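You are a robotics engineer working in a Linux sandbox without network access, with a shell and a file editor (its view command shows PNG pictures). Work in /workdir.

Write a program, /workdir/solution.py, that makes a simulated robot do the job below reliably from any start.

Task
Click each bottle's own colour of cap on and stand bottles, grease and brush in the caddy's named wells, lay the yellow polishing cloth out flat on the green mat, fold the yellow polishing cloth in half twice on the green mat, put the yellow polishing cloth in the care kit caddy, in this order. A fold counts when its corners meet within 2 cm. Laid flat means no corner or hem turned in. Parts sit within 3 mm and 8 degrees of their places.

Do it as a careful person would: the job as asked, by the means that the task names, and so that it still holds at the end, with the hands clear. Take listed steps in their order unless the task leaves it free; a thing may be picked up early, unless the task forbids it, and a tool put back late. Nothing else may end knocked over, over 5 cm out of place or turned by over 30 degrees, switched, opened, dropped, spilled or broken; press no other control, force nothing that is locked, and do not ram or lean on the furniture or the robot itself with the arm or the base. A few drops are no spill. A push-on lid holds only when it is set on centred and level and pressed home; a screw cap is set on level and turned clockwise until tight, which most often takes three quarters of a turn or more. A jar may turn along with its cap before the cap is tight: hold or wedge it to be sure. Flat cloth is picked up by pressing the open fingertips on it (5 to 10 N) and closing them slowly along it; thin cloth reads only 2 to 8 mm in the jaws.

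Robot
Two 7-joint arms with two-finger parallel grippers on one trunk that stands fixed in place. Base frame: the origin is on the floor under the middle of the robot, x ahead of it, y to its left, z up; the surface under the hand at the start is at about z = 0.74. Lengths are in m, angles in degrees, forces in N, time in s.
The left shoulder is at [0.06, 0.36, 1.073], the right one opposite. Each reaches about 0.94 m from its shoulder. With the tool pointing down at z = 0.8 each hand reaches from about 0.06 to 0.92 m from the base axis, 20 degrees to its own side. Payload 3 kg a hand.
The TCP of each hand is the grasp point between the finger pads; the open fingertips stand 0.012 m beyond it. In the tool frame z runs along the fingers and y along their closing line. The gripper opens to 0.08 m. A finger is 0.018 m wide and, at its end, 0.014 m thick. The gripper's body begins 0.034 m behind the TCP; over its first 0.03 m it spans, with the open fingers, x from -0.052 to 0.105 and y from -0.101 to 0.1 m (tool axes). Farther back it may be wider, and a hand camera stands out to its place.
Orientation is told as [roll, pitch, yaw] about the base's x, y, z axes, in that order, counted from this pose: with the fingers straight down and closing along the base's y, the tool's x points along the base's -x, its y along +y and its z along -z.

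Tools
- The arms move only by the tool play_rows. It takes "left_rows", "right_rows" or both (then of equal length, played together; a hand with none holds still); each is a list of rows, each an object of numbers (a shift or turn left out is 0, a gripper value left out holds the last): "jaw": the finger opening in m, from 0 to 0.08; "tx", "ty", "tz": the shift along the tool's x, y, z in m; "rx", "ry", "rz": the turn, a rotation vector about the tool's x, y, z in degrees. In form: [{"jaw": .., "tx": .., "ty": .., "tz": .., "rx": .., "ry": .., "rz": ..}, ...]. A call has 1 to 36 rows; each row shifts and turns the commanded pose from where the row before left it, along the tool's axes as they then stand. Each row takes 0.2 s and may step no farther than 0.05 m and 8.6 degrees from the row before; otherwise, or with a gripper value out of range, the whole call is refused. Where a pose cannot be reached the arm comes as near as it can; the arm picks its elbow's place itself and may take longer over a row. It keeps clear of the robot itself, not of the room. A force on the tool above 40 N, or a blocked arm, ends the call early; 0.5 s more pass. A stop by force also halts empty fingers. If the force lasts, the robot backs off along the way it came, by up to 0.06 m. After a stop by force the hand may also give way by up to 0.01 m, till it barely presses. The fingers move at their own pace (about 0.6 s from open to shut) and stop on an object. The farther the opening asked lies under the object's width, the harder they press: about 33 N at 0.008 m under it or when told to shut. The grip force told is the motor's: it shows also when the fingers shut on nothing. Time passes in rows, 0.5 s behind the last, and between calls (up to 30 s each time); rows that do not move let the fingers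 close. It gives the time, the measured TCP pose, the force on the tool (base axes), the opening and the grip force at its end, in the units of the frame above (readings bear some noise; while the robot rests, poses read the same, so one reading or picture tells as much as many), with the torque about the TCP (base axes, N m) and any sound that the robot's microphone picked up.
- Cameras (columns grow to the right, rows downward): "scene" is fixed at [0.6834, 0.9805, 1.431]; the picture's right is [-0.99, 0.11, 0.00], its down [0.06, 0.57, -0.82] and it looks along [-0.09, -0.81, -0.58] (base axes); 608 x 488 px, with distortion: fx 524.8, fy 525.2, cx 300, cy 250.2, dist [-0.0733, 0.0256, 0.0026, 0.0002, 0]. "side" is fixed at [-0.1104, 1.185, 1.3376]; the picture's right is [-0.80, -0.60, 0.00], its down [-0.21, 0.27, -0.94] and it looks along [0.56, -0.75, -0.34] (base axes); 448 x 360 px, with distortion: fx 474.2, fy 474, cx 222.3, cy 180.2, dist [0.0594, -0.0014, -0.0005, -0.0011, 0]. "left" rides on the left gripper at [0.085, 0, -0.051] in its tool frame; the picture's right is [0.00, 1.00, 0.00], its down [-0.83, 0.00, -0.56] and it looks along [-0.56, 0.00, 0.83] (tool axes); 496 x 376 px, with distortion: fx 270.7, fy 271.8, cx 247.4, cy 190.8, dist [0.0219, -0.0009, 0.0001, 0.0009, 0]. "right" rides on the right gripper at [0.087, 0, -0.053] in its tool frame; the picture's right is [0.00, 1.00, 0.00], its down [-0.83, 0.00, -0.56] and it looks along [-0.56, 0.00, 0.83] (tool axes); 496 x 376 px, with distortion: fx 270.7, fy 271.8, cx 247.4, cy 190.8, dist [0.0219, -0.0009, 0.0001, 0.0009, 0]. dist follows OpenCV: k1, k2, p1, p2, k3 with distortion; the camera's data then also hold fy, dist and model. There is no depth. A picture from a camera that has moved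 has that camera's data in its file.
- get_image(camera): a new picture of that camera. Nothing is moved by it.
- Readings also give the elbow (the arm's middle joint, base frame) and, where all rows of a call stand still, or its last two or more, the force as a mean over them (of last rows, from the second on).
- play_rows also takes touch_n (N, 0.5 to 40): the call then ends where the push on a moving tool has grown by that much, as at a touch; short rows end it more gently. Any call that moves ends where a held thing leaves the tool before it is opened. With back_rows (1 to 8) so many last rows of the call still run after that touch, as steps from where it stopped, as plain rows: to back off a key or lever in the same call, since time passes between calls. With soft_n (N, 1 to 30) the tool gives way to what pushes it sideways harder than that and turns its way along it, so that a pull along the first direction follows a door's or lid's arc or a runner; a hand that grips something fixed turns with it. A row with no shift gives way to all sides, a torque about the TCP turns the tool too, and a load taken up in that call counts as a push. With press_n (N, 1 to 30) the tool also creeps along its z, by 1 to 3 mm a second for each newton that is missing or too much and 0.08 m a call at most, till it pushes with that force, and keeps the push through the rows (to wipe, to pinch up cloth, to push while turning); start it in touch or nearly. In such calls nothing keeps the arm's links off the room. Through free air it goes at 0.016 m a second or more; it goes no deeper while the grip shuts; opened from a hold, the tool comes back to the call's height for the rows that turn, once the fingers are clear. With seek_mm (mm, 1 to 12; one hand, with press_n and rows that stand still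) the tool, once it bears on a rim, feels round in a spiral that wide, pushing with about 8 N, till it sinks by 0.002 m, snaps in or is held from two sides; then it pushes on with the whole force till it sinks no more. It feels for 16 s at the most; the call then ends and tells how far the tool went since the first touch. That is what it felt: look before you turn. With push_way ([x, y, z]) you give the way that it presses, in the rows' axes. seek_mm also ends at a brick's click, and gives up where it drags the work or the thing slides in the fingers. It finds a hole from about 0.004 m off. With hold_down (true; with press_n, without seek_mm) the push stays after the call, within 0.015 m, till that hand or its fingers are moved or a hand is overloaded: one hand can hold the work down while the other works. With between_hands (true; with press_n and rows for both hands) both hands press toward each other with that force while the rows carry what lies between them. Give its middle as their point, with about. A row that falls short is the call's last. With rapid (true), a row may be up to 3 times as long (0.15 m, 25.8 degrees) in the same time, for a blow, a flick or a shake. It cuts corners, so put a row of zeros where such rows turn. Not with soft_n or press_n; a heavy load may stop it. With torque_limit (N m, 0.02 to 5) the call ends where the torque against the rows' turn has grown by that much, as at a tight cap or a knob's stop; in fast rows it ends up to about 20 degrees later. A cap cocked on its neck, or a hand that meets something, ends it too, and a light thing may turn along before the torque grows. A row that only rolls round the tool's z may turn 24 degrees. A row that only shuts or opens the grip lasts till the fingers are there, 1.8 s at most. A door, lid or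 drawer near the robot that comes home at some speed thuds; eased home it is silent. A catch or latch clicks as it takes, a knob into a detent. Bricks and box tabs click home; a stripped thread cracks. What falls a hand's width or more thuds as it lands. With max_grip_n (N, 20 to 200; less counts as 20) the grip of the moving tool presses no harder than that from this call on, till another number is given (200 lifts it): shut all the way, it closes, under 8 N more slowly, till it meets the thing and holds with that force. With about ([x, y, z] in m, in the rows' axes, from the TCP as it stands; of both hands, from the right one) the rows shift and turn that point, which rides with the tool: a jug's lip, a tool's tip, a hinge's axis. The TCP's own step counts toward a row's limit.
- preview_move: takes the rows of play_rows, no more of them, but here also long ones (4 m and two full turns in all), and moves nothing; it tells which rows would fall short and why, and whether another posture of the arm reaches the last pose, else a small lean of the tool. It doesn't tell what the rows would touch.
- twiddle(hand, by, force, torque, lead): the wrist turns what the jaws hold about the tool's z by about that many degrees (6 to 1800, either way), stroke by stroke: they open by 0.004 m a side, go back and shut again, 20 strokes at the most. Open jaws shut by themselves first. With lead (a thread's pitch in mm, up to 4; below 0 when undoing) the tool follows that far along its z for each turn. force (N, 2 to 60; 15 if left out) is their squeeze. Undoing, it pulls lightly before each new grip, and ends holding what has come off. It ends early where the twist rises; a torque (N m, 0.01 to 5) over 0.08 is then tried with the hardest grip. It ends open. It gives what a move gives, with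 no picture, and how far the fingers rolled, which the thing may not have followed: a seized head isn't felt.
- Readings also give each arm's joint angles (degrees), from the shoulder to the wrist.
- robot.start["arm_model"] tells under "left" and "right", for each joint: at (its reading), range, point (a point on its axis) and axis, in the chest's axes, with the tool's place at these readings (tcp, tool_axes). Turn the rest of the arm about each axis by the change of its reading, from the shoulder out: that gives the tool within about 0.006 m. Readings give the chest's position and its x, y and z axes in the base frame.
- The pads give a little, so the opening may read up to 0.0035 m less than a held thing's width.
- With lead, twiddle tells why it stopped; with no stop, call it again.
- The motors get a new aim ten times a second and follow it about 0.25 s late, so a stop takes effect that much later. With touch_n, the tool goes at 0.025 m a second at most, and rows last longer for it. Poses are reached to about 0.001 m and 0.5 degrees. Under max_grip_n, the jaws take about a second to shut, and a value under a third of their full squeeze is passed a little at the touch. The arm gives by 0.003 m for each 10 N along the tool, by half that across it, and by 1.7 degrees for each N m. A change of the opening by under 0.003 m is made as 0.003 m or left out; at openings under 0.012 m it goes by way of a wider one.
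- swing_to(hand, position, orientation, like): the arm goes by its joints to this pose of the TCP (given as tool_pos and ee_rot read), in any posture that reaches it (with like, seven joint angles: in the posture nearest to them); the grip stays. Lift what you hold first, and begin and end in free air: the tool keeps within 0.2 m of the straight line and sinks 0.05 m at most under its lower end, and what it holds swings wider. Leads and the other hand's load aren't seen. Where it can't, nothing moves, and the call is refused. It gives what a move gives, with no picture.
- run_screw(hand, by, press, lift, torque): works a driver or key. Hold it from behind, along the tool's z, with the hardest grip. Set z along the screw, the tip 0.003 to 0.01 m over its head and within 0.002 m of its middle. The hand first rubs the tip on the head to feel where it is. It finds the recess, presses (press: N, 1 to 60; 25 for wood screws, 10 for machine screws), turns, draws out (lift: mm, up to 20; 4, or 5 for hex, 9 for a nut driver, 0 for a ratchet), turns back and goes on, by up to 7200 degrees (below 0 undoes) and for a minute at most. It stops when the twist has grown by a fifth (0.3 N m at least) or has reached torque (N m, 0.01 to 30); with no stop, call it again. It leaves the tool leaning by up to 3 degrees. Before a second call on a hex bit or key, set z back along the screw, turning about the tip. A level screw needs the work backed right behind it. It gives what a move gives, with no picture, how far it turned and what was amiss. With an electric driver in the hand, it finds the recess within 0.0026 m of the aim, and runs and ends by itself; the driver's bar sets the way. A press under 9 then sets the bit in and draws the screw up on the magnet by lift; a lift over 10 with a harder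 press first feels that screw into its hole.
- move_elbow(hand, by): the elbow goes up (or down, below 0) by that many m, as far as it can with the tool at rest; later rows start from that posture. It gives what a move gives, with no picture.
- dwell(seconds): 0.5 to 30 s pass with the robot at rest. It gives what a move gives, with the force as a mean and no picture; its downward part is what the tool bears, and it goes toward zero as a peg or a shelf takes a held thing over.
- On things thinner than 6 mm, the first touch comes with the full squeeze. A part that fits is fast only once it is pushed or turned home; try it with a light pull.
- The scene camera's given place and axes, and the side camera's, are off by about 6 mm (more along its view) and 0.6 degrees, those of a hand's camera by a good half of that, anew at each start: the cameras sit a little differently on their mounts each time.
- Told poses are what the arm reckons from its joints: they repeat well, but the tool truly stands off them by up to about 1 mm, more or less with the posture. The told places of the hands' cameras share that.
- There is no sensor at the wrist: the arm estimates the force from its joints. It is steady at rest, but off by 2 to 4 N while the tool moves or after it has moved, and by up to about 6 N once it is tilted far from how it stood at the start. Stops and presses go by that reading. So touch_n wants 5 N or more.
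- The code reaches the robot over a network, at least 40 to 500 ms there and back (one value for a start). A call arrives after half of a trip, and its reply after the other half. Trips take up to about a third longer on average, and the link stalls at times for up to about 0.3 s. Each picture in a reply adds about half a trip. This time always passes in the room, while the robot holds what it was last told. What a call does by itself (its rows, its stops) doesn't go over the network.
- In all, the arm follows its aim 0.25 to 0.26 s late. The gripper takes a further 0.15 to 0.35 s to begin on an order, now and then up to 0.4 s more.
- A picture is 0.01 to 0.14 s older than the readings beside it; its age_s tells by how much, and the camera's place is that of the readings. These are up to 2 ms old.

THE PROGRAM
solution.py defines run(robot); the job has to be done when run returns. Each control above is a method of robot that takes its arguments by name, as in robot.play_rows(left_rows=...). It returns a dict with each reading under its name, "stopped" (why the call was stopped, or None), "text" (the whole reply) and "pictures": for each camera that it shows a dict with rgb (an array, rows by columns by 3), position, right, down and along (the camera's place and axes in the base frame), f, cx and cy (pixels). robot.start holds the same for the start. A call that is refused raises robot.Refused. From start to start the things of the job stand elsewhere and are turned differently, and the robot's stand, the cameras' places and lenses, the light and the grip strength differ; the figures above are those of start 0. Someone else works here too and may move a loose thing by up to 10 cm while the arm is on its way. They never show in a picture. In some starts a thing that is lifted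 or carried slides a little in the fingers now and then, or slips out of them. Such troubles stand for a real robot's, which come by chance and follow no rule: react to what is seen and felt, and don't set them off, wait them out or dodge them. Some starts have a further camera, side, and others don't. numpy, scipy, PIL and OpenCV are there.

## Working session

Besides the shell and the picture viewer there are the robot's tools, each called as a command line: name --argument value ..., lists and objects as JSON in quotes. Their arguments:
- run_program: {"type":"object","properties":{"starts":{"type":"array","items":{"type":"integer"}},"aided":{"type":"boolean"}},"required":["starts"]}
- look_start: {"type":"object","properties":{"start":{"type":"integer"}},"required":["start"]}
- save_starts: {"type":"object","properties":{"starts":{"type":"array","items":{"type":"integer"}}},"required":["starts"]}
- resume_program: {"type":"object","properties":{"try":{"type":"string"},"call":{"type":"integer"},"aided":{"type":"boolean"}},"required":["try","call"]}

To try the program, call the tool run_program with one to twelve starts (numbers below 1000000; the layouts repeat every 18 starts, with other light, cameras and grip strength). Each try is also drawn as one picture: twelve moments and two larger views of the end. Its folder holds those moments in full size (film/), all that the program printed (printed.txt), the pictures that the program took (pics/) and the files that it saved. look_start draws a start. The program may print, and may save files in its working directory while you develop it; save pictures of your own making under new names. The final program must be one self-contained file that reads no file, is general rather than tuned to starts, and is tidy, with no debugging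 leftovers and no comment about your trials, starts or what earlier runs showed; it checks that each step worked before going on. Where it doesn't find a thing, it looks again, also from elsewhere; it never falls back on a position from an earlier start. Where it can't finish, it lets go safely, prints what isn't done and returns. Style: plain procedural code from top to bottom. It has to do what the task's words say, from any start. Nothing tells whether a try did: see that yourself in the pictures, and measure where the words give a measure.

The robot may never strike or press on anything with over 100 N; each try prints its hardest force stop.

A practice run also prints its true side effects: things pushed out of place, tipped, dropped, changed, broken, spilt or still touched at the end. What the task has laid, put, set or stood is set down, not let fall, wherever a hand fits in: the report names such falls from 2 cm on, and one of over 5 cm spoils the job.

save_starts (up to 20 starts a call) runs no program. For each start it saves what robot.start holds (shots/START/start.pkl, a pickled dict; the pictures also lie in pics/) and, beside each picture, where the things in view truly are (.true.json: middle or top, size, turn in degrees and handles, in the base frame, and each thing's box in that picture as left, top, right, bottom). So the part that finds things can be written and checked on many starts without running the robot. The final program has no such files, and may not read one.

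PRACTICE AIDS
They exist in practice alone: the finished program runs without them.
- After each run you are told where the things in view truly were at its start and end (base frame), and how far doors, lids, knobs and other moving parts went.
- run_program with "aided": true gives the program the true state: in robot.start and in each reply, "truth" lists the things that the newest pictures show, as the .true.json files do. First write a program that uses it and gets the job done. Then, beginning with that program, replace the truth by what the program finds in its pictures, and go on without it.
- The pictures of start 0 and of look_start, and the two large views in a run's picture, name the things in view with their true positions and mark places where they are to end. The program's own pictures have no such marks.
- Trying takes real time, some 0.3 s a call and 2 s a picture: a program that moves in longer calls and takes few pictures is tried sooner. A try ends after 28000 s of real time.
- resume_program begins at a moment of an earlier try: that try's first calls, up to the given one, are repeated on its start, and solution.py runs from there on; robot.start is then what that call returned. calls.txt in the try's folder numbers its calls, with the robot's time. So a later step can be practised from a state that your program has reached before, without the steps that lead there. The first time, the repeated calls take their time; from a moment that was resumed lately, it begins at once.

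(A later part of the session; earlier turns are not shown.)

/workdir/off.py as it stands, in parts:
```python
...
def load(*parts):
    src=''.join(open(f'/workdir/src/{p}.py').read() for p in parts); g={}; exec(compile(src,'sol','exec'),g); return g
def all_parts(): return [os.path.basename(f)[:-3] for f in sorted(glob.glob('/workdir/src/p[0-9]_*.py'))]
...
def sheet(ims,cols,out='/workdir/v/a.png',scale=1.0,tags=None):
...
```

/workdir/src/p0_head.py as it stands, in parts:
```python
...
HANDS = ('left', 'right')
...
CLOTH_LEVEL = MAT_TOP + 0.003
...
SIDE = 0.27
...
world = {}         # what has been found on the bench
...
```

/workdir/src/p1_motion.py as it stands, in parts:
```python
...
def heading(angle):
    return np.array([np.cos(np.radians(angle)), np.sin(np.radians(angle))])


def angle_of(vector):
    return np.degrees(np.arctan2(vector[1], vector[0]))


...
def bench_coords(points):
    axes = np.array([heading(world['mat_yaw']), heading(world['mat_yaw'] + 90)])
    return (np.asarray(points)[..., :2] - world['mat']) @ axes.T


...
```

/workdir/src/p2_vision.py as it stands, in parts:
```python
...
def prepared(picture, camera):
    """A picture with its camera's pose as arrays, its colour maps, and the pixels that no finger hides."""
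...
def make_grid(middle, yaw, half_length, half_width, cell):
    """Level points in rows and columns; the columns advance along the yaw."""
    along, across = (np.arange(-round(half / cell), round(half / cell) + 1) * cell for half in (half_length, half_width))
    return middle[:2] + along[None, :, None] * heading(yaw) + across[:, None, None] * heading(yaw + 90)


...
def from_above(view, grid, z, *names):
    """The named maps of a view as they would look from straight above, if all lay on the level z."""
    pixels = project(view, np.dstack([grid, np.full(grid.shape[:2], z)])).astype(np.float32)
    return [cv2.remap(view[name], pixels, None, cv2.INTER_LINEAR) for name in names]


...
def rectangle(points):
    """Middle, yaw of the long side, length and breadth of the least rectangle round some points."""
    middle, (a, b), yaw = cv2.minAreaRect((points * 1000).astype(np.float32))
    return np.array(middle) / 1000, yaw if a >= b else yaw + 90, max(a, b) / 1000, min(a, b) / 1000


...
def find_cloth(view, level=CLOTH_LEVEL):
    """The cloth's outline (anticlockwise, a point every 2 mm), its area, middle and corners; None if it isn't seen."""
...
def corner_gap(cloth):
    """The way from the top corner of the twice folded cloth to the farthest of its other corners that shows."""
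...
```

run_program --starts '[120,121,122,123,124,125,126,127,128,129,130,131]' --aided false

```text
start 120: the program ran to its end; ended at 2115 s after 960 calls; force stops 2, the hardest at 42 N; side effects: none; picture: runs/075_start120/film.png
truly, at the start (base frame, m): oil bottle middle [0.651, 0.013, 0.784], turned 159.0 degrees; wash bottle middle [0.751, -0.056, 0.789], turned -61.0 degrees; grease tub middle [0.556, 0.151, 0.759], turned -121.0 degrees; chain brush middle [0.485, 0.186, 0.758], turned -128.0 degrees; bottle cap middle [0.463, 0.269, 0.75], turned -4.0 degrees; bottle cap middle [0.506, 0.243, 0.75], turned 83.0 degrees; yellow polishing cloth middle [0.653, -0.166, 0.755], its own corners [[0.621, -0.195, 0.742], [0.581, -0.117, 0.741], [0.66, -0.214, 0.77], [0.754, -0.271, 0.741]], 27% lying open; green mat top [0.744, 0.345, 0.742], turned 135.0 degrees; care kit caddy top [0.413, 0.085, 0.744], turned -135.0 degrees; care kit caddy middle [0.443, 0.054, 0.751], turned -135.0 degrees; orange t-shirt middle [0.834, 0.054, 0.762], its own corners (two of the hem, then the upper outer ends) [[0.854, 0.106, 0.743], [0.836, 0.047, 0.742], [0.768, 0.075, 0.741], [0.947, 0.004, 0.741]], the middle of its top edge [0.827, -0.003, 0.742], 22% lying open
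truly, at the end (base frame, m): oil bottle middle [0.559, 0.034, 0.788], turned 170.0 degrees; wash bottle middle [0.529, 0.005, 0.793], turned -50.0 degrees; grease tub middle [0.495, -0.029, 0.763], turned -131.0 degrees; chain brush middle [0.463, -0.06, 0.762], turned -134.0 degrees; bottle cap middle [0.559, 0.034, 0.826], turned 18.0 degrees; bottle cap middle [0.529, 0.005, 0.836], turned 54.0 degrees; yellow polishing cloth middle [0.416, 0.09, 0.749], its own corners [[0.41, 0.18, 0.755], [0.415, 0.181, 0.747], [0.407, 0.179, 0.748], [0.409, 0.179, 0.746]], 24% lying open; green mat top [0.744, 0.345, 0.742], turned 135.0 degrees; care kit caddy top [0.413, 0.085, 0.744], turned -135.0 degrees; care kit caddy middle [0.443, 0.054, 0.751], turned -135.0 degrees; orange t-shirt middle [0.834, 0.054, 0.762], its own corners (two of the hem, then the upper outer ends) [[0.854, 0.106, 0.743], [0.836, 0.047, 0.742], [0.768, 0.075, 0.741], [0.947, 0.004, 0.741]], the middle of its top edge [0.827, -0.003, 0.742], 22% lying open
The fold is not good enough; the cloth is spread out again.
A step went wrong: stopped in row 13 (left hand): the force on the tool passed its limit at 40 N (the readings are from after the stop); the commanded pose is now the measured one.
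A step went wrong: stopped in row 15 (left hand): the force on the tool passed its limit at 42 N (the readings are from after the stop); the commanded pose is now the measured one.
The fold is not good enough; the cloth is spread out again.

start 121: the program ran to its end; ended at 676 s after 298 calls; force stops 0; side effects: none; picture: runs/075_start121/film.png
truly, at the start (base frame, m): oil bottle middle [0.501, -0.307, 0.784], turned -174.0 degrees; wash bottle middle [0.473, -0.364, 0.789], turned -130.0 degrees; grease tub middle [0.489, -0.241, 0.759], turned -170.0 degrees; chain brush middle [0.474, -0.086, 0.758], turned 170.0 degrees; bottle cap middle [0.519, -0.046, 0.75], turned -172.0 degrees; bottle cap middle [0.519, -0.176, 0.75], turned 72.0 degrees; yellow polishing cloth middle [0.362, -0.442, 0.755], its own corners [[0.345, -0.456, 0.741], [0.361, -0.363, 0.741], [0.28, -0.47, 0.767], [0.361, -0.592, 0.741]], 29% lying open; green mat top [0.77, -0.182, 0.742], turned 90.0 degrees; care kit caddy top [0.352, -0.131, 0.744], turned -180.0 degrees; orange t-shirt middle [0.628, -0.452, 0.762], its own corners (two of the hem, then the upper outer ends) [[0.679, -0.428, 0.743], [0.624, -0.458, 0.742], [0.596, -0.39, 0.741], [0.672, -0.567, 0.741]], the middle of its top edge [0.583, -0.487, 0.742], 22% lying open; care kit caddy middle [0.352, -0.175, 0.751], turned -180.0 degrees
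truly, at the end (base frame, m): oil bottle middle [0.42, -0.271, 0.788], turned 176.0 degrees; wash bottle middle [0.376, -0.271, 0.793], turned -120.0 degrees; grease tub middle [0.33, -0.271, 0.763], turned 27.0 degrees; chain brush middle [0.284, -0.271, 0.762], turned 179.0 degrees; bottle cap middle [0.42, -0.271, 0.826], turned 172.0 degrees; bottle cap middle [0.376, -0.271, 0.836], turned 42.0 degrees; yellow polishing cloth middle [0.352, -0.13, 0.749], its own corners [[0.414, -0.062, 0.751], [0.403, -0.059, 0.751], [0.419, -0.066, 0.745], [0.416, -0.066, 0.747]], 25% lying open; green mat top [0.77, -0.182, 0.742], turned 90.0 degrees; care kit caddy top [0.352, -0.131, 0.744], turned -180.0 degrees; care kit caddy middle [0.352, -0.175, 0.751], turned -180.0 degrees; orange t-shirt middle [0.628, -0.452, 0.762], its own corners (two of the hem, then the upper outer ends) [[0.679, -0.428, 0.743], [0.624, -0.458, 0.742], [0.596, -0.39, 0.741], [0.672, -0.567, 0.741]], the middle of its top edge [0.583, -0.487, 0.742], 22% lying open
A step went wrong: stopped in row 8 (right hand): the held thing left the tool; the commanded pose is now the measured one.
A step went wrong: stopped in row 2 (left hand): the held thing left the tool; the commanded pose is now the measured one.
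A step went wrong: the fingers did not get hold of the cloth.

start 122: the program ran to its end; ended at 597 s after 267 calls; force stops 0; side effects: none; picture: runs/075_start122/film.png
truly, at the start (base frame, m): oil bottle middle [0.715, 0.007, 0.784], turned 80.0 degrees; wash bottle middle [0.691, -0.056, 0.789], turned 99.0 degrees; grease tub middle [0.651, 0.05, 0.759], turned -123.0 degrees; chain brush middle [0.572, 0.123, 0.758], turned -148.0 degrees; bottle cap middle [0.525, 0.181, 0.75], turned 134.0 degrees; bottle cap middle [0.487, 0.212, 0.75], turned -76.0 degrees; yellow polishing cloth middle [0.728, -0.231, 0.755], its own corners [[0.716, -0.258, 0.747], [0.664, -0.17, 0.741], [0.699, -0.286, 0.743], [0.821, -0.345, 0.744]], 28% lying open; green mat top [0.78, 0.309, 0.742], turned 135.0 degrees; care kit caddy top [0.448, 0.05, 0.744], turned -135.0 degrees; care kit caddy middle [0.479, 0.019, 0.751], turned -135.0 degrees; orange t-shirt middle [0.87, 0.019, 0.762], its own corners (two of the hem, then the upper outer ends) [[0.889, 0.071, 0.743], [0.871, 0.012, 0.742], [0.803, 0.039, 0.741], [0.982, -0.032, 0.741]], the middle of its top edge [0.862, -0.038, 0.742], 22% lying open
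truly, at the end (base frame, m): oil bottle middle [0.596, 0.0, 0.788], turned 98.0 degrees; wash bottle middle [0.565, -0.031, 0.793], turned 99.0 degrees; grease tub middle [0.532, -0.063, 0.763], turned -93.0 degrees; chain brush middle [0.501, -0.095, 0.762], turned -135.0 degrees; bottle cap middle [0.596, 0.0, 0.826], turned 142.0 degrees; bottle cap middle [0.565, -0.031, 0.836], turned -114.0 degrees; yellow polishing cloth middle [0.452, 0.055, 0.749], its own corners [[0.452, 0.149, 0.75], [0.444, 0.145, 0.751], [0.455, 0.147, 0.745], [0.456, 0.145, 0.747]], 26% lying open; green mat top [0.78, 0.309, 0.742], turned 135.0 degrees; care kit caddy top [0.449, 0.05, 0.744], turned -135.0 degrees; care kit caddy middle [0.479, 0.019, 0.751], turned -135.0 degrees; orange t-shirt middle [0.87, 0.019, 0.762], its own corners (two of the hem, then the upper outer ends) [[0.889, 0.071, 0.743], [0.871, 0.012, 0.742], [0.803, 0.039, 0.741], [0.982, -0.032, 0.741]], the middle of its top edge [0.862, -0.038, 0.742], 22% lying open
A step went wrong: the wash cap is not in the fingers.

start 123: the program ran to its end; ended at 1000 s after 438 calls; force stops 0; side effects: none; picture: runs/075_start123/film.png
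truly, at the start (base frame, m): oil bottle middle [0.653, 0.024, 0.784], turned 35.0 degrees; wash bottle middle [0.618, 0.067, 0.789], turned -144.0 degrees; grease tub middle [0.582, 0.127, 0.759], turned 175.0 degrees; chain brush middle [0.53, 0.18, 0.758], turned -37.0 degrees; bottle cap middle [0.452, 0.286, 0.75], turned 135.0 degrees; bottle cap middle [0.397, 0.3, 0.75], turned -141.0 degrees; yellow polishing cloth middle [0.607, -0.068, 0.754], its own corners [[0.597, -0.087, 0.741], [0.541, -0.014, 0.741], [0.631, -0.115, 0.772], [0.674, -0.189, 0.741]], 26% lying open; green mat top [0.709, 0.38, 0.742], turned 135.0 degrees; care kit caddy top [0.377, 0.121, 0.744], turned -135.0 degrees; care kit caddy middle [0.408, 0.09, 0.751], turned -135.0 degrees
truly, at the end (base frame, m): oil bottle middle [0.525, 0.07, 0.788], turned 42.0 degrees; wash bottle middle [0.493, 0.039, 0.793], turned -155.0 degrees; grease tub middle [0.461, 0.006, 0.763], turned 138.0 degrees; chain brush middle [0.428, -0.024, 0.762], turned -135.0 degrees; bottle cap middle [0.525, 0.07, 0.826], turned 122.0 degrees; bottle cap middle [0.493, 0.039, 0.836], turned 167.0 degrees; yellow polishing cloth middle [0.384, 0.124, 0.75], its own corners [[0.387, 0.214, 0.748], [0.383, 0.216, 0.745], [0.383, 0.212, 0.757], [0.394, 0.213, 0.75]], 24% lying open; green mat top [0.709, 0.38, 0.742], turned 135.0 degrees; care kit caddy top [0.377, 0.121, 0.744], turned -135.0 degrees; care kit caddy middle [0.408, 0.09, 0.751], turned -135.0 degrees; orange t-shirt middle [0.799, 0.089, 0.762], its own corners (two of the hem, then the upper outer ends) [[0.818, 0.141, 0.743], [0.8, 0.082, 0.742], [0.732, 0.11, 0.741], [0.911, 0.039, 0.741]], the middle of its top edge [0.792, 0.032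, 0.742], 22% lying open
A step went wrong: the fingers did not get hold of the cloth.
The fold is not good enough; the cloth is spread out again.

start 124: the program ran to its end; ended at 783 s after 347 calls; force stops 0; side effects: none; picture: runs/075_start124/film.png
truly, at the start (base frame, m): oil bottle middle [0.609, 0.075, 0.784], turned -149.0 degrees; wash bottle middle [0.523, 0.15, 0.789], turned 133.0 degrees; grease tub middle [0.424, 0.278, 0.759], turned -166.0 degrees; chain brush middle [0.678, 0.017, 0.758], turned -40.0 degrees; bottle cap middle [0.476, 0.24, 0.75], turned 32.0 degrees; bottle cap middle [0.556, 0.2, 0.75], turned -88.0 degrees; yellow polishing cloth middle [0.63, -0.16, 0.756], its own corners [[0.623, -0.192, 0.741], [0.558, -0.119, 0.741], [0.647, -0.189, 0.778], [0.729, -0.263, 0.741]], 26% lying open; green mat top [0.709, 0.38, 0.742], turned 135.0 degrees; care kit caddy top [0.377, 0.121, 0.744], turned -135.0 degrees; care kit caddy middle [0.408, 0.09, 0.751], turned -135.0 degrees; orange t-shirt middle [0.799, 0.089, 0.762], its own corners (two of the hem, then the upper outer ends) [[0.818, 0.141, 0.743], [0.8, 0.082, 0.742], [0.732, 0.11, 0.741], [0.911, 0.039, 0.741]], the middle of its top edge [0.792, 0.032, 0.742], 22% lying open
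truly, at the end (base frame, m): oil bottle middle [0.525, 0.071, 0.788], turned -83.0 degrees; wash bottle middle [0.495, 0.039, 0.793], turned 123.0 degrees; grease tub middle [0.461, 0.007, 0.763], turned -176.0 degrees; chain brush middle [0.429, -0.024, 0.762], turned -135.0 degrees; bottle cap middle [0.525, 0.071, 0.826], turned 98.0 degrees; bottle cap middle [0.495, 0.039, 0.836], turned -88.0 degrees; yellow polishing cloth middle [0.385, 0.128, 0.748], its own corners [[0.379, 0.214, 0.768], [0.383, 0.22, 0.752], [0.382, 0.219, 0.75], [0.375, 0.217, 0.746]], 26% lying open; green mat top [0.709, 0.38, 0.742], turned 135.0 degrees; care kit caddy top [0.377, 0.121, 0.744], turned -135.0 degrees; care kit caddy middle [0.408, 0.09, 0.751], turned -135.0 degrees; orange t-shirt middle [0.799, 0.089, 0.762], its own corners (two of the hem, then the upper outer ends) [[0.818, 0.141, 0.743], [0.8, 0.082, 0.742], [0.732, 0.11, 0.741], [0.911, 0.039, 0.741]], the middle of its top edge [0.792, 0.032, 0.742], 22% lying open
A step went wrong: stopped in row 2 (left hand): the held thing left the tool; the commanded pose is now the measured one.

start 125: the program ran to its end; ended at 1036 s after 445 calls; force stops 0; side effects: none; picture: runs/075_start125/film.png
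truly, at the start (base frame, m): oil bottle middle [0.662, 0.041, 0.784], turned -122.0 degrees; wash bottle middle [0.752, -0.035, 0.789], turned -109.0 degrees; grease tub middle [0.624, 0.078, 0.759], turned -135.0 degrees; chain brush middle [0.574, 0.129, 0.758], turned -144.0 degrees; bottle cap middle [0.495, 0.239, 0.75], turned -129.0 degrees; bottle cap middle [0.498, 0.168, 0.75], turned -102.0 degrees; yellow polishing cloth middle [0.703, -0.214, 0.757], its own corners [[0.721, -0.23, 0.741], [0.625, -0.188, 0.741], [0.733, -0.263, 0.783], [0.828, -0.282, 0.741]], 25% lying open; green mat top [0.78, 0.309, 0.742], turned 135.0 degrees; care kit caddy top [0.448, 0.05, 0.744], turned -135.0 degrees; care kit caddy middle [0.479, 0.019, 0.751], turned -135.0 degrees; orange t-shirt middle [0.87, 0.019, 0.762], its own corners (two of the hem, then the upper outer ends) [[0.889, 0.071, 0.743], [0.871, 0.012, 0.742], [0.803, 0.039, 0.741], [0.982, -0.032, 0.741]], the middle of its top edge [0.862, -0.038, 0.742], 22% lying open
truly, at the end (base frame, m): oil bottle middle [0.595, -0.002, 0.788], turned -55.0 degrees; wash bottle middle [0.564, -0.032, 0.793], turned -99.0 degrees; grease tub middle [0.528, -0.064, 0.763], turned -139.0 degrees; chain brush middle [0.497, -0.094, 0.762], turned -136.0 degrees; bottle cap middle [0.595, -0.002, 0.826], turned -56.0 degrees; bottle cap middle [0.564, -0.032, 0.836], turned -102.0 degrees; yellow polishing cloth middle [0.453, 0.055, 0.749], its own corners [[0.465, 0.148, 0.758], [0.458, 0.143, 0.76], [0.46, 0.145, 0.746], [0.46, 0.142, 0.752]], 26% lying open; green mat top [0.78, 0.309, 0.742], turned 135.0 degrees; care kit caddy top [0.45, 0.052, 0.744], turned -137.0 degrees; care kit caddy middle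 [0.479, 0.021, 0.751], turned -137.0 degrees; orange t-shirt middle [0.87, 0.019, 0.762], its own corners (two of the hem, then the upper outer ends) [[0.889, 0.071, 0.743], [0.871, 0.012, 0.742], [0.803, 0.039, 0.741], [0.982, -0.032, 0.741]], the middle of its top edge [0.862, -0.038, 0.742], 22% lying open
The fold is not good enough; the cloth is spread out again.

start 126: the program ran to its end; ended at 2667 s after 1122 calls; force stops 1, the hardest at 40 N; side effects: none; picture: runs/075_start126/film.png
truly, at the start (base frame, m): oil bottle middle [0.67, 0.079, 0.784], turned -101.0 degrees; wash bottle middle [0.637, 0.018, 0.789], turned -35.0 degrees; grease tub middle [0.605, 0.12, 0.759], turned -133.0 degrees; chain brush middle [0.541, 0.165, 0.758], turned -118.0 degrees; bottle cap middle [0.451, 0.236, 0.75], turned 122.0 degrees; bottle cap middle [0.406, 0.271, 0.75], turned 111.0 degrees; yellow polishing cloth middle [0.589, -0.128, 0.756], its own corners [[0.588, -0.158, 0.741], [0.513, -0.096, 0.741], [0.575, -0.187, 0.772], [0.7, -0.217, 0.741]], 27% lying open; green mat top [0.709, 0.38, 0.742], turned 135.0 degrees; care kit caddy top [0.377, 0.121, 0.744], turned -135.0 degrees; care kit caddy middle [0.408, 0.09, 0.751], turned -135.0 degrees; orange t-shirt middle [0.799, 0.089, 0.762], its own corners (two of the hem, then the upper outer ends) [[0.818, 0.141, 0.743], [0.8, 0.082, 0.742], [0.732, 0.11, 0.741], [0.911, 0.039, 0.741]], the middle of its top edge [0.792, 0.032, 0.742], 22% lying open
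truly, at the end (base frame, m): oil bottle middle [0.525, 0.07, 0.788], turned -95.0 degrees; wash bottle middle [0.494, 0.04, 0.793], turned -24.0 degrees; grease tub middle [0.461, 0.005, 0.763], turned -93.0 degrees; chain brush middle [0.429, -0.025, 0.762], turned -134.0 degrees; bottle cap middle [0.525, 0.07, 0.826], turned 87.0 degrees; bottle cap middle [0.494, 0.04, 0.836], turned 102.0 degrees; yellow polishing cloth middle [0.644, 0.318, 0.744], its own corners [[0.645, 0.132, 0.755], [0.454, 0.315, 0.747], [0.64, 0.512, 0.744], [0.835, 0.32, 0.751]], 99% lying open; green mat top [0.709, 0.38, 0.742], turned 135.0 degrees; care kit caddy top [0.377, 0.121, 0.744], turned -135.0 degrees; orange t-shirt middle [0.799, 0.089, 0.762], its own corners (two of the hem, then the upper outer ends) [[0.818, 0.141, 0.743], [0.8, 0.082, 0.742], [0.732, 0.11, 0.741], [0.911, 0.039, 0.741]], the middle of its top edge [0.792, 0.032, 0.742], 22% lying open; folded orange t-shirt middle [0.94, 0.648, 0.792], turned -135.0 degrees; folded orange t-shirt middle [0.949, 0.638, 0.771], turned -134.0 degrees; folded orange t-shirt middle [0.945, 0.646, 0.75], turned -136.0 degrees
A step went wrong: the brush is not in the fingers.
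The fold is not good enough; the cloth is spread out again.
A step went wrong: the fingers did not get hold of the cloth.
A step went wrong: the fingers did not get hold of the cloth.
The fold is not good enough; the cloth is spread out again.
A step went wrong: the fingers did not get hold of the cloth.
The fold is not good enough; the cloth is spread out again.
A step went wrong: the fingers did not get hold of the cloth.
The fold is not good enough; the cloth is spread out again.
A step went wrong: stopped in row 2 (right hand): the force on the tool passed its limit at 40 N (the readings are from after the stop); the commanded pose is now the measured one.
Gave up, as the cloth would not lie as it should. Not done: lay the cloth flat and fold it; fold the cloth again; put the cloth in the caddy.

start 127: the program ran to its end; ended at 563 s after 250 calls; force stops 0; side effects: none; picture: runs/075_start127/film.png
truly, at the start (base frame, m): oil bottle middle [0.608, 0.11, 0.784], turned -133.0 degrees; wash bottle middle [0.654, 0.0, 0.789], turned 94.0 degrees; grease tub middle [0.544, 0.149, 0.759], turned -122.0 degrees; chain brush middle [0.477, 0.229, 0.758], turned -60.0 degrees; bottle cap middle [0.408, 0.288, 0.75], turned -146.0 degrees; bottle cap middle [0.438, 0.323, 0.75], turned 42.0 degrees; yellow polishing cloth middle [0.632, -0.114, 0.755], its own corners [[0.617, -0.138, 0.741], [0.556, -0.068, 0.741], [0.617, -0.172, 0.759], [0.7, -0.228, 0.741]], 28% lying open; green mat top [0.709, 0.38, 0.742], turned 135.0 degrees; care kit caddy top [0.377, 0.121, 0.744], turned -135.0 degrees; care kit caddy middle [0.408, 0.09, 0.751], turned -135.0 degrees; orange t-shirt middle [0.799, 0.089, 0.762], its own corners (two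 of the hem, then the upper outer ends) [[0.818, 0.141, 0.743], [0.8, 0.082, 0.742], [0.732, 0.11, 0.741], [0.911, 0.039, 0.741]], the middle of its top edge [0.792, 0.032, 0.742], 22% lying open
truly, at the end (base frame, m): oil bottle middle [0.525, 0.068, 0.788], turned -123.0 degrees; wash bottle middle [0.494, 0.037, 0.793], turned 84.0 degrees; grease tub middle [0.459, 0.005, 0.763], turned -99.0 degrees; chain brush middle [0.428, -0.027, 0.762], turned -135.0 degrees; bottle cap middle [0.525, 0.068, 0.826], turned -156.0 degrees; bottle cap middle [0.494, 0.037, 0.836], turned -8.0 degrees; yellow polishing cloth middle [0.381, 0.121, 0.749], its own corners [[0.385, 0.214, 0.755], [0.384, 0.203, 0.768], [0.388, 0.211, 0.749], [0.388, 0.211, 0.751]], 26% lying open; green mat top [0.709, 0.38, 0.742], turned 135.0 degrees; care kit caddy top [0.378, 0.12, 0.744], turned -136.0 degrees; care kit caddy middle [0.409, 0.089, 0.751], turned -136.0 degrees; orange t-shirt middle [0.799, 0.089, 0.762], its own corners (two of the hem, then the upper outer ends) [[0.818, 0.141, 0.743], [0.8, 0.082, 0.742], [0.732, 0.11, 0.741], [0.911, 0.039, 0.741]], the middle of its top edge [0.792, 0.032, 0.742], 22% lying open

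start 128: the program ran to its end; ended at 2870 s after 1174 calls; force stops 1, the hardest at 40 N; side effects: none; picture: runs/075_start128/film.png
truly, at the start (base frame, m): oil bottle middle [0.584, 0.092, 0.784], turned 117.0 degrees; wash bottle middle [0.718, -0.047, 0.789], turned -63.0 degrees; grease tub middle [0.553, 0.138, 0.759], turned -136.0 degrees; chain brush middle [0.521, 0.214, 0.758], turned -149.0 degrees; bottle cap middle [0.453, 0.256, 0.75], turned -6.0 degrees; bottle cap middle [0.428, 0.301, 0.75], turned 95.0 degrees; yellow polishing cloth middle [0.664, -0.158, 0.754], its own corners [[0.65, -0.181, 0.741], [0.594, -0.101, 0.741], [0.666, -0.245, 0.763], [0.742, -0.27, 0.741]], 28% lying open; green mat top [0.709, 0.38, 0.742], turned 135.0 degrees; care kit caddy top [0.377, 0.121, 0.744], turned -135.0 degrees; care kit caddy middle [0.408, 0.09, 0.751], turned -135.0 degrees; orange t-shirt middle [0.799, 0.089, 0.762], its own corners (two of the hem, then the upper outer ends) [[0.818, 0.141, 0.743], [0.8, 0.082, 0.742], [0.732, 0.11, 0.741], [0.911, 0.039, 0.741]], the middle of its top edge [0.792, 0.032, 0.742], 22% lying open
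truly, at the end (base frame, m): oil bottle middle [0.525, 0.07, 0.788], turned -174.0 degrees; wash bottle middle [0.493, 0.04, 0.793], turned -43.0 degrees; grease tub middle [0.46, 0.007, 0.763], turned -136.0 degrees; chain brush middle [0.428, -0.025, 0.762], turned -134.0 degrees; bottle cap middle [0.525, 0.07, 0.826], turned 53.0 degrees; bottle cap middle [0.493, 0.04, 0.836], turned 95.0 degrees; yellow polishing cloth middle [0.69, 0.302, 0.746], its own corners [[0.722, 0.382, 0.743], [0.762, 0.468, 0.746], [0.524, 0.337, 0.749], [0.675, 0.123, 0.747]], 73% lying open; green mat top [0.709, 0.38, 0.742], turned 135.0 degrees; care kit caddy top [0.377, 0.121, 0.744], turned -135.0 degrees; orange t-shirt middle [0.799, 0.09, 0.762], its own corners (two of the hem, then the upper outer ends) [[0.818, 0.141, 0.743], [0.8, 0.082, 0.742], [0.732, 0.11, 0.741], [0.911, 0.039, 0.741]], the middle of its top edge [0.792, 0.032, 0.742], 22% lying open; care kit caddy middle [0.408, 0.09, 0.751], turned -135.0 degrees; folded orange t-shirt middle [0.94, 0.648, 0.792], turned -135.0 degrees; folded orange t-shirt middle [0.949, 0.638, 0.771], turned -134.0 degrees; folded orange t-shirt middle [0.945, 0.646, 0.75], turned -136.0 degrees
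A step went wrong: the fingers do not hold the cloth.
The fold is not good enough; the cloth is spread out again.
A step went wrong: the fingers did not get hold of the cloth.
The fold is not good enough; the cloth is spread out again.
A step went wrong: the fingers did not get hold of the cloth.
The fold is not good enough; the cloth is spread out again.
A step went wrong: the fingers did not get hold of the cloth.
The fold is not good enough; the cloth is spread out again.
A step went wrong: stopped in row 2 (left hand): the held thing left the tool; the commanded pose is now the measured one.
A step went wrong: stopped in row 14 (left hand): the force on the tool passed its limit at 40 N (the readings are from after the stop); the commanded pose is now the measured one.
The fold is not good enough; the cloth is spread out again.
Gave up, as the cloth would not lie as it should. Not done: lay the cloth flat and fold it; fold the cloth again; put the cloth in the caddy.

start 129: the program ran to its end; ended at 1027 s after 426 calls; force stops 0; side effects: none; picture: runs/075_start129/film.png
truly, at the start (base frame, m): oil bottle middle [0.531, 0.209, 0.784], turned 16.0 degrees; wash bottle middle [0.45, 0.25, 0.789], turned 35.0 degrees; grease tub middle [0.587, 0.103, 0.759], turned -133.0 degrees; chain brush middle [0.779, -0.045, 0.758], turned 76.0 degrees; bottle cap middle [0.342, 0.255, 0.75], turned -21.0 degrees; bottle cap middle [0.563, 0.165, 0.75], turned 30.0 degrees; yellow polishing cloth middle [0.571, -0.099, 0.755], its own corners [[0.567, -0.127, 0.741], [0.505, -0.051, 0.741], [0.522, -0.148, 0.746], [0.665, -0.21, 0.741]], 29% lying open; green mat top [0.709, 0.38, 0.742], turned 135.0 degrees; care kit caddy top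 [0.377, 0.121, 0.744], turned -135.0 degrees; care kit caddy middle [0.408, 0.09, 0.751], turned -135.0 degrees
truly, at the end (base frame, m): oil bottle middle [0.524, 0.07, 0.788], turned 75.0 degrees; wash bottle middle [0.493, 0.039, 0.793], turned 25.0 degrees; grease tub middle [0.46, 0.006, 0.763], turned -123.0 degrees; chain brush middle [0.43, -0.027, 0.762], turned 45.0 degrees; bottle cap middle [0.524, 0.07, 0.826], turned -42.0 degrees; bottle cap middle [0.493, 0.039, 0.836], turned 31.0 degrees; yellow polishing cloth middle [0.381, 0.125, 0.749], its own corners [[0.38, 0.217, 0.745], [0.378, 0.211, 0.756], [0.381, 0.217, 0.753], [0.381, 0.214, 0.751]], 26% lying open; green mat top [0.709, 0.38, 0.742], turned 135.0 degrees; care kit caddy top [0.377, 0.121, 0.744], turned -135.0 degrees; care kit caddy middle [0.408, 0.09, 0.751], turned -135.0 degrees; orange t-shirt middle [0.799, 0.089, 0.762], its own corners (two of the hem, then the upper outer ends) [[0.818, 0.141, 0.743], [0.8, 0.082, 0.742], [0.732, 0.11, 0.741], [0.911, 0.039, 0.741]], the middle of its top edge [0.792, 0.032, 0.742], 22% lying open
A step went wrong: no hand can get at the brush.
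A step went wrong: the fingers did not get hold of the cloth.
The fold is not good enough; the cloth is spread out again.

start 130: the program ran to its end; ended at 1322 s after 595 calls; force stops 0; side effects: none; picture: runs/075_start130/film.png
truly, at the start (base frame, m): oil bottle middle [0.797, -0.101, 0.784], turned -41.0 degrees; wash bottle middle [0.719, 0.009, 0.789], turned 12.0 degrees; grease tub middle [0.65, 0.063, 0.759], turned -115.0 degrees; chain brush middle [0.55, 0.169, 0.758], turned -133.0 degrees; bottle cap middle [0.602, 0.113, 0.75], turned -6.0 degrees; bottle cap middle [0.472, 0.238, 0.75], turned 24.0 degrees; yellow polishing cloth middle [0.673, -0.162, 0.756], its own corners [[0.66, -0.191, 0.741], [0.603, -0.105, 0.741], [0.601, -0.195, 0.776], [0.763, -0.276, 0.744]], 27% lying open; green mat top [0.78, 0.309, 0.742], turned 135.0 degrees; care kit caddy top [0.448, 0.05, 0.744], turned -135.0 degrees; care kit caddy middle [0.479, 0.019, 0.751], turned -135.0 degrees; orange t-shirt middle [0.87, 0.019, 0.762], its own corners (two of the hem, then the upper outer ends) [[0.889, 0.071, 0.743], [0.871, 0.012, 0.742], [0.803, 0.039, 0.741], [0.982, -0.032, 0.741]], the middle of its top edge [0.862, -0.038, 0.742], 22% lying open
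truly, at the end (base frame, m): oil bottle middle [0.596, -0.001, 0.788], turned -22.0 degrees; wash bottle middle [0.565, -0.031, 0.793], turned 22.0 degrees; grease tub middle [0.532, -0.064, 0.763], turned -75.0 degrees; chain brush middle [0.501, -0.097, 0.762], turned -135.0 degrees; bottle cap middle [0.596, -0.001, 0.826], turned 32.0 degrees; bottle cap middle [0.565, -0.031, 0.836], turned 23.0 degrees; yellow polishing cloth middle [0.451, 0.056, 0.749], its own corners [[0.449, 0.15, 0.757], [0.446, 0.147, 0.757], [0.451, 0.148, 0.747], [0.456, 0.143, 0.758]], 25% lying open; green mat top [0.78, 0.309, 0.742], turned 135.0 degrees; care kit caddy top [0.448, 0.05, 0.744], turned -135.0 degrees; care kit caddy middle [0.479, 0.019, 0.751], turned -135.0 degrees; orange t-shirt middle [0.87, 0.019, 0.761], its own corners (two of the hem, then the upper outer ends) [[0.889, 0.071, 0.743], [0.871, 0.012, 0.742], [0.803, 0.039, 0.741], [0.982, -0.032, 0.741]], the middle of its top edge [0.862, -0.038, 0.742], 22% lying open
A step went wrong: the fingers did not get hold of the cloth.
A step went wrong: the fingers did not get hold of the cloth.
A step went wrong: the fingers did not get hold of the cloth.

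start 131: the program ran to its end; ended at 543 s after 251 calls; force stops 0; side effects: none; picture: runs/075_start131/film.png
truly, at the start (base frame, m): oil bottle middle [0.792, -0.112, 0.784], turned 151.0 degrees; wash bottle middle [0.719, -0.002, 0.789], turned -125.0 degrees; grease tub middle [0.67, 0.052, 0.759], turned 162.0 degrees; chain brush middle [0.538, 0.155, 0.758], turned 69.0 degrees; bottle cap middle [0.607, 0.096, 0.75], turned -160.0 degrees; bottle cap middle [0.498, 0.224, 0.75], turned -37.0 degrees; yellow polishing cloth middle [0.684, -0.206, 0.755], its own corners [[0.655, -0.229, 0.744], [0.608, -0.153, 0.741], [0.663, -0.26, 0.748], [0.766, -0.321, 0.741]], 26% lying open; green mat top [0.78, 0.309, 0.742], turned 135.0 degrees; care kit caddy top [0.448, 0.05, 0.744], turned -135.0 degrees; care kit caddy middle [0.479, 0.019, 0.751], turned -135.0 degrees
truly, at the end (base frame, m): oil bottle middle [0.594, -0.001, 0.788], turned -179.0 degrees; wash bottle middle [0.564, -0.03, 0.793], turned -125.0 degrees; grease tub middle [0.531, -0.065, 0.763], turned 166.0 degrees; chain brush middle [0.5, -0.096, 0.762], turned 46.0 degrees; bottle cap middle [0.594, -0.001, 0.826], turned -141.0 degrees; bottle cap middle [0.564, -0.03, 0.836], turned -48.0 degrees; yellow polishing cloth middle [0.453, 0.054, 0.748], its own corners [[0.455, 0.151, 0.751], [0.446, 0.144, 0.753], [0.455, 0.145, 0.745], [0.454, 0.142, 0.747]], 26% lying open; green mat top [0.78, 0.309, 0.742], turned 135.0 degrees; care kit caddy top [0.448, 0.05, 0.744], turned -135.0 degrees; care kit caddy middle [0.479, 0.019, 0.751], turned -135.0 degrees; orange t-shirt middle [0.87, 0.019, 0.762], its own corners (two of the hem, then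 the upper outer ends) [[0.889, 0.071, 0.743], [0.871, 0.012, 0.742], [0.803, 0.039, 0.741], [0.982, -0.032, 0.741]], the middle of its top edge [0.862, -0.038, 0.742], 22% lying open
```

```bash
cd /workdir; cp solution.py sol_075.py; cp -r src src_bak16
```

```text
(no output)
```

```bash
cd /workdir && ls runs/075_start126/pics | head -6; ls runs/075_start126/pics | wc -l; head -c 700 runs/075_start126/pics/$(ls runs/075_start126/pics | grep json | tail -1); echo; tail -12 runs/075_start126/calls.txt | cut -c1-200; ls runs/075_start126 runs/075_start126/film
```

```text
000_left.json
000_left.png
000_right.json
000_right.png
000_scene.json
000_scene.png
372
{"position": [0.579, 0.1239, 0.9057], "right": [-0.9531, -0.2984, -0.0497], "down": [-0.2737, 0.7805, 0.562], "along": [-0.129, 0.5493, -0.8256], "f": 270.7, "cx": 247.4, "cy": 190.8, "fy": 271.8, "dist": [0.0219, -0.0009, 0.0001, 0.0009, 0], "model": "radial", "age_s": 0.022}
1111 2642.6 s play_rows
1112 2646.0 s play_rows
1113 2648.8 s play_rows
1114 2648.9 s get_image
1115 2650.1 s play_rows
1116 2650.2 s get_image
1117 2654.2 s play_rows
1118 2657.6 s play_rows
1119 2659.0 s play_rows
1120 2662.6 s play_rows
1121 2666.0 s play_rows
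1122 2667.2 s play_rows
runs/075_start126:
calls.txt
film
film.png
pics
printed.txt
solution.py

runs/075_start126/film:
00_0s.png
01_56s.png
02_136s.png
03_218s.png
04_429s.png
05_669s.png
06_920s.png
07_1139s.png
08_1561s.png
09_1922s.png
10_2498s.png
11_2667s.png
```

```bash
cd /workdir && cat > t81.py <<'E'
# the cloth as the program saw it in unaided runs
from off import *
import sys
G=load(*all_parts()); globals().update(G)
MATS={120:(0.744,0.345,135),121:(0.77,-0.182,90)}
for s in (122,125,130,131): MATS[s]=(0.78,0.309,135)
for s in (123,124,126,127,128,129): MATS[s]=(0.709,0.38,135)
def views(s,run='075'):
    d=f'runs/{run}_start{s}/pics/'
    world.clear(); world.update({'mat':np.array(MATS[s][:2]),'mat_yaw':MATS[s][2]})
    way,lean=heading(world['mat_yaw']-90),heading(world['mat_yaw']); world['spines']=[angle_of(way+lean),angle_of(way-lean)]
    for f in sorted(glob.glob(d+'*.json'),key=lambda f:int(os.path.basename(f).split('_')[0])):
        n,cam=os.path.basename(f)[:-5].split('_')
        if cam not in HANDS or int(n)<25: continue
        p=json.load(open(f))
        if p['position'][2]<0.95: continue
        p['rgb']=cv2.imread(f[:-5]+'.png')[...,::-1].copy()
        v=prepared(p,'x'); cl=find_cloth(v)
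        if cl and cl['whole']: yield int(n),cam,v,cl
if __name__=='__main__':
  ims=[];tags=[]
  for s in map(int,sys.argv[1].split(',')):
    seq=[]
    for n,cam,v,cl in views(s):
        r=rectangle(cl['outline']); a=cl['area']/SIDE**2; fill=cl['area']/r[2]/r[3]; b=bench_coords(cl['middle'])
        q=0.22<a<0.36 and r[2]<0.2 and b[0]>-0.3 and abs(b[1])<0.17
        if q:
            g=corner_gap(cl); grid=make_grid(cl['middle'],world['mat_yaw'],0.125,0.125,0.0007)
            ims.append(np.clip(from_above(v,grid,CLOTH_LEVEL,'rgb')[0][::-1]*1.25,0,255)); tags.append('%d#%d %.0fx%.0f f%.3f e%.0f'%(s,n,1000*r[2],1000*r[3],fill,1000*np.linalg.norm(g)))
        seq.append('%d:%s'%(n,'Q' if q else 'H(%.0fx%.0f)'%(1000*r[2],1000*r[3]) if 0.45<a<0.58 and fill>0.85 and r[3]<0.165 else '%.2f'%a))
    print(s,' '.join(seq))
  sheet(ims,int(sys.argv[2]),tags=tags)
E
python3 t81.py 126,128 6
```

```text
126 106:0.06 115:0.22 125:0.28 134:0.29 178:0.27 213:1.02 238:1.07 256:H(286x145) 274:Q 291:Q 309:Q 327:Q 335:Q 350:Q 369:0.25 377:0.30 408:0.50 423:0.32 429:0.36 446:0.32 476:0.92 500:1.05 507:1.05 527:H(285x146) 543:Q 560:Q 575:Q 589:0.24 595:0.29 611:0.22 617:0.29 633:0.26 639:0.31 654:0.46 668:0.59 686:0.58 709:1.06 727:H(285x146) 745:Q 761:Q 776:Q 791:H(295x152) 805:0.42 811:0.48 830:0.58 859:0.94 881:1.07 889:1.08 906:H(284x145) 918:H(283x150) 941:0.65 955:0.37 969:H(301x152) 992:H(305x156) 1010:0.45 1027:0.65 1049:0.49 1066:0.52 1083:0.51 1106:0.54 1122:0.55 1137:0.56 1152:0.50 1167:0.78 1190:1.06
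128 43:0.27 59:0.27 77:0.08 168:0.27 185:0.52 202:0.62 227:0.89 249:0.89 277:1.03 299:H(280x143) 317:Q 334:Q 351:Q 370:0.19 379:0.23 414:0.87 434:0.84 457:1.01 473:1.03 492:H(279x143) 509:Q 526:Q 540:Q 556:H(289x149) 586:0.84 608:1.01 626:H(281x142) 639:H(277x148) 659:0.66 674:0.91 685:0.91 699:1.00 723:1.02 734:1.02 754:0.99 775:1.00 782:1.01 801:H(278x143) 818:Q 835:Q 849:Q 864:0.21 870:0.26 884:0.29 898:H(279x139) 913:0.55 928:0.33 943:0.59 959:0.49 969:0.48 983:0.96 1006:1.00 1029:1.02 1051:1.01 1069:1.02 1088:1.03 1101:1.03 1118:H(279x143) 1134:Q 1151:Q 1165:Q 1179:0.28 1194:0.22 1200:0.26 1215:0.25 1221:0.30 1236:0.66
```

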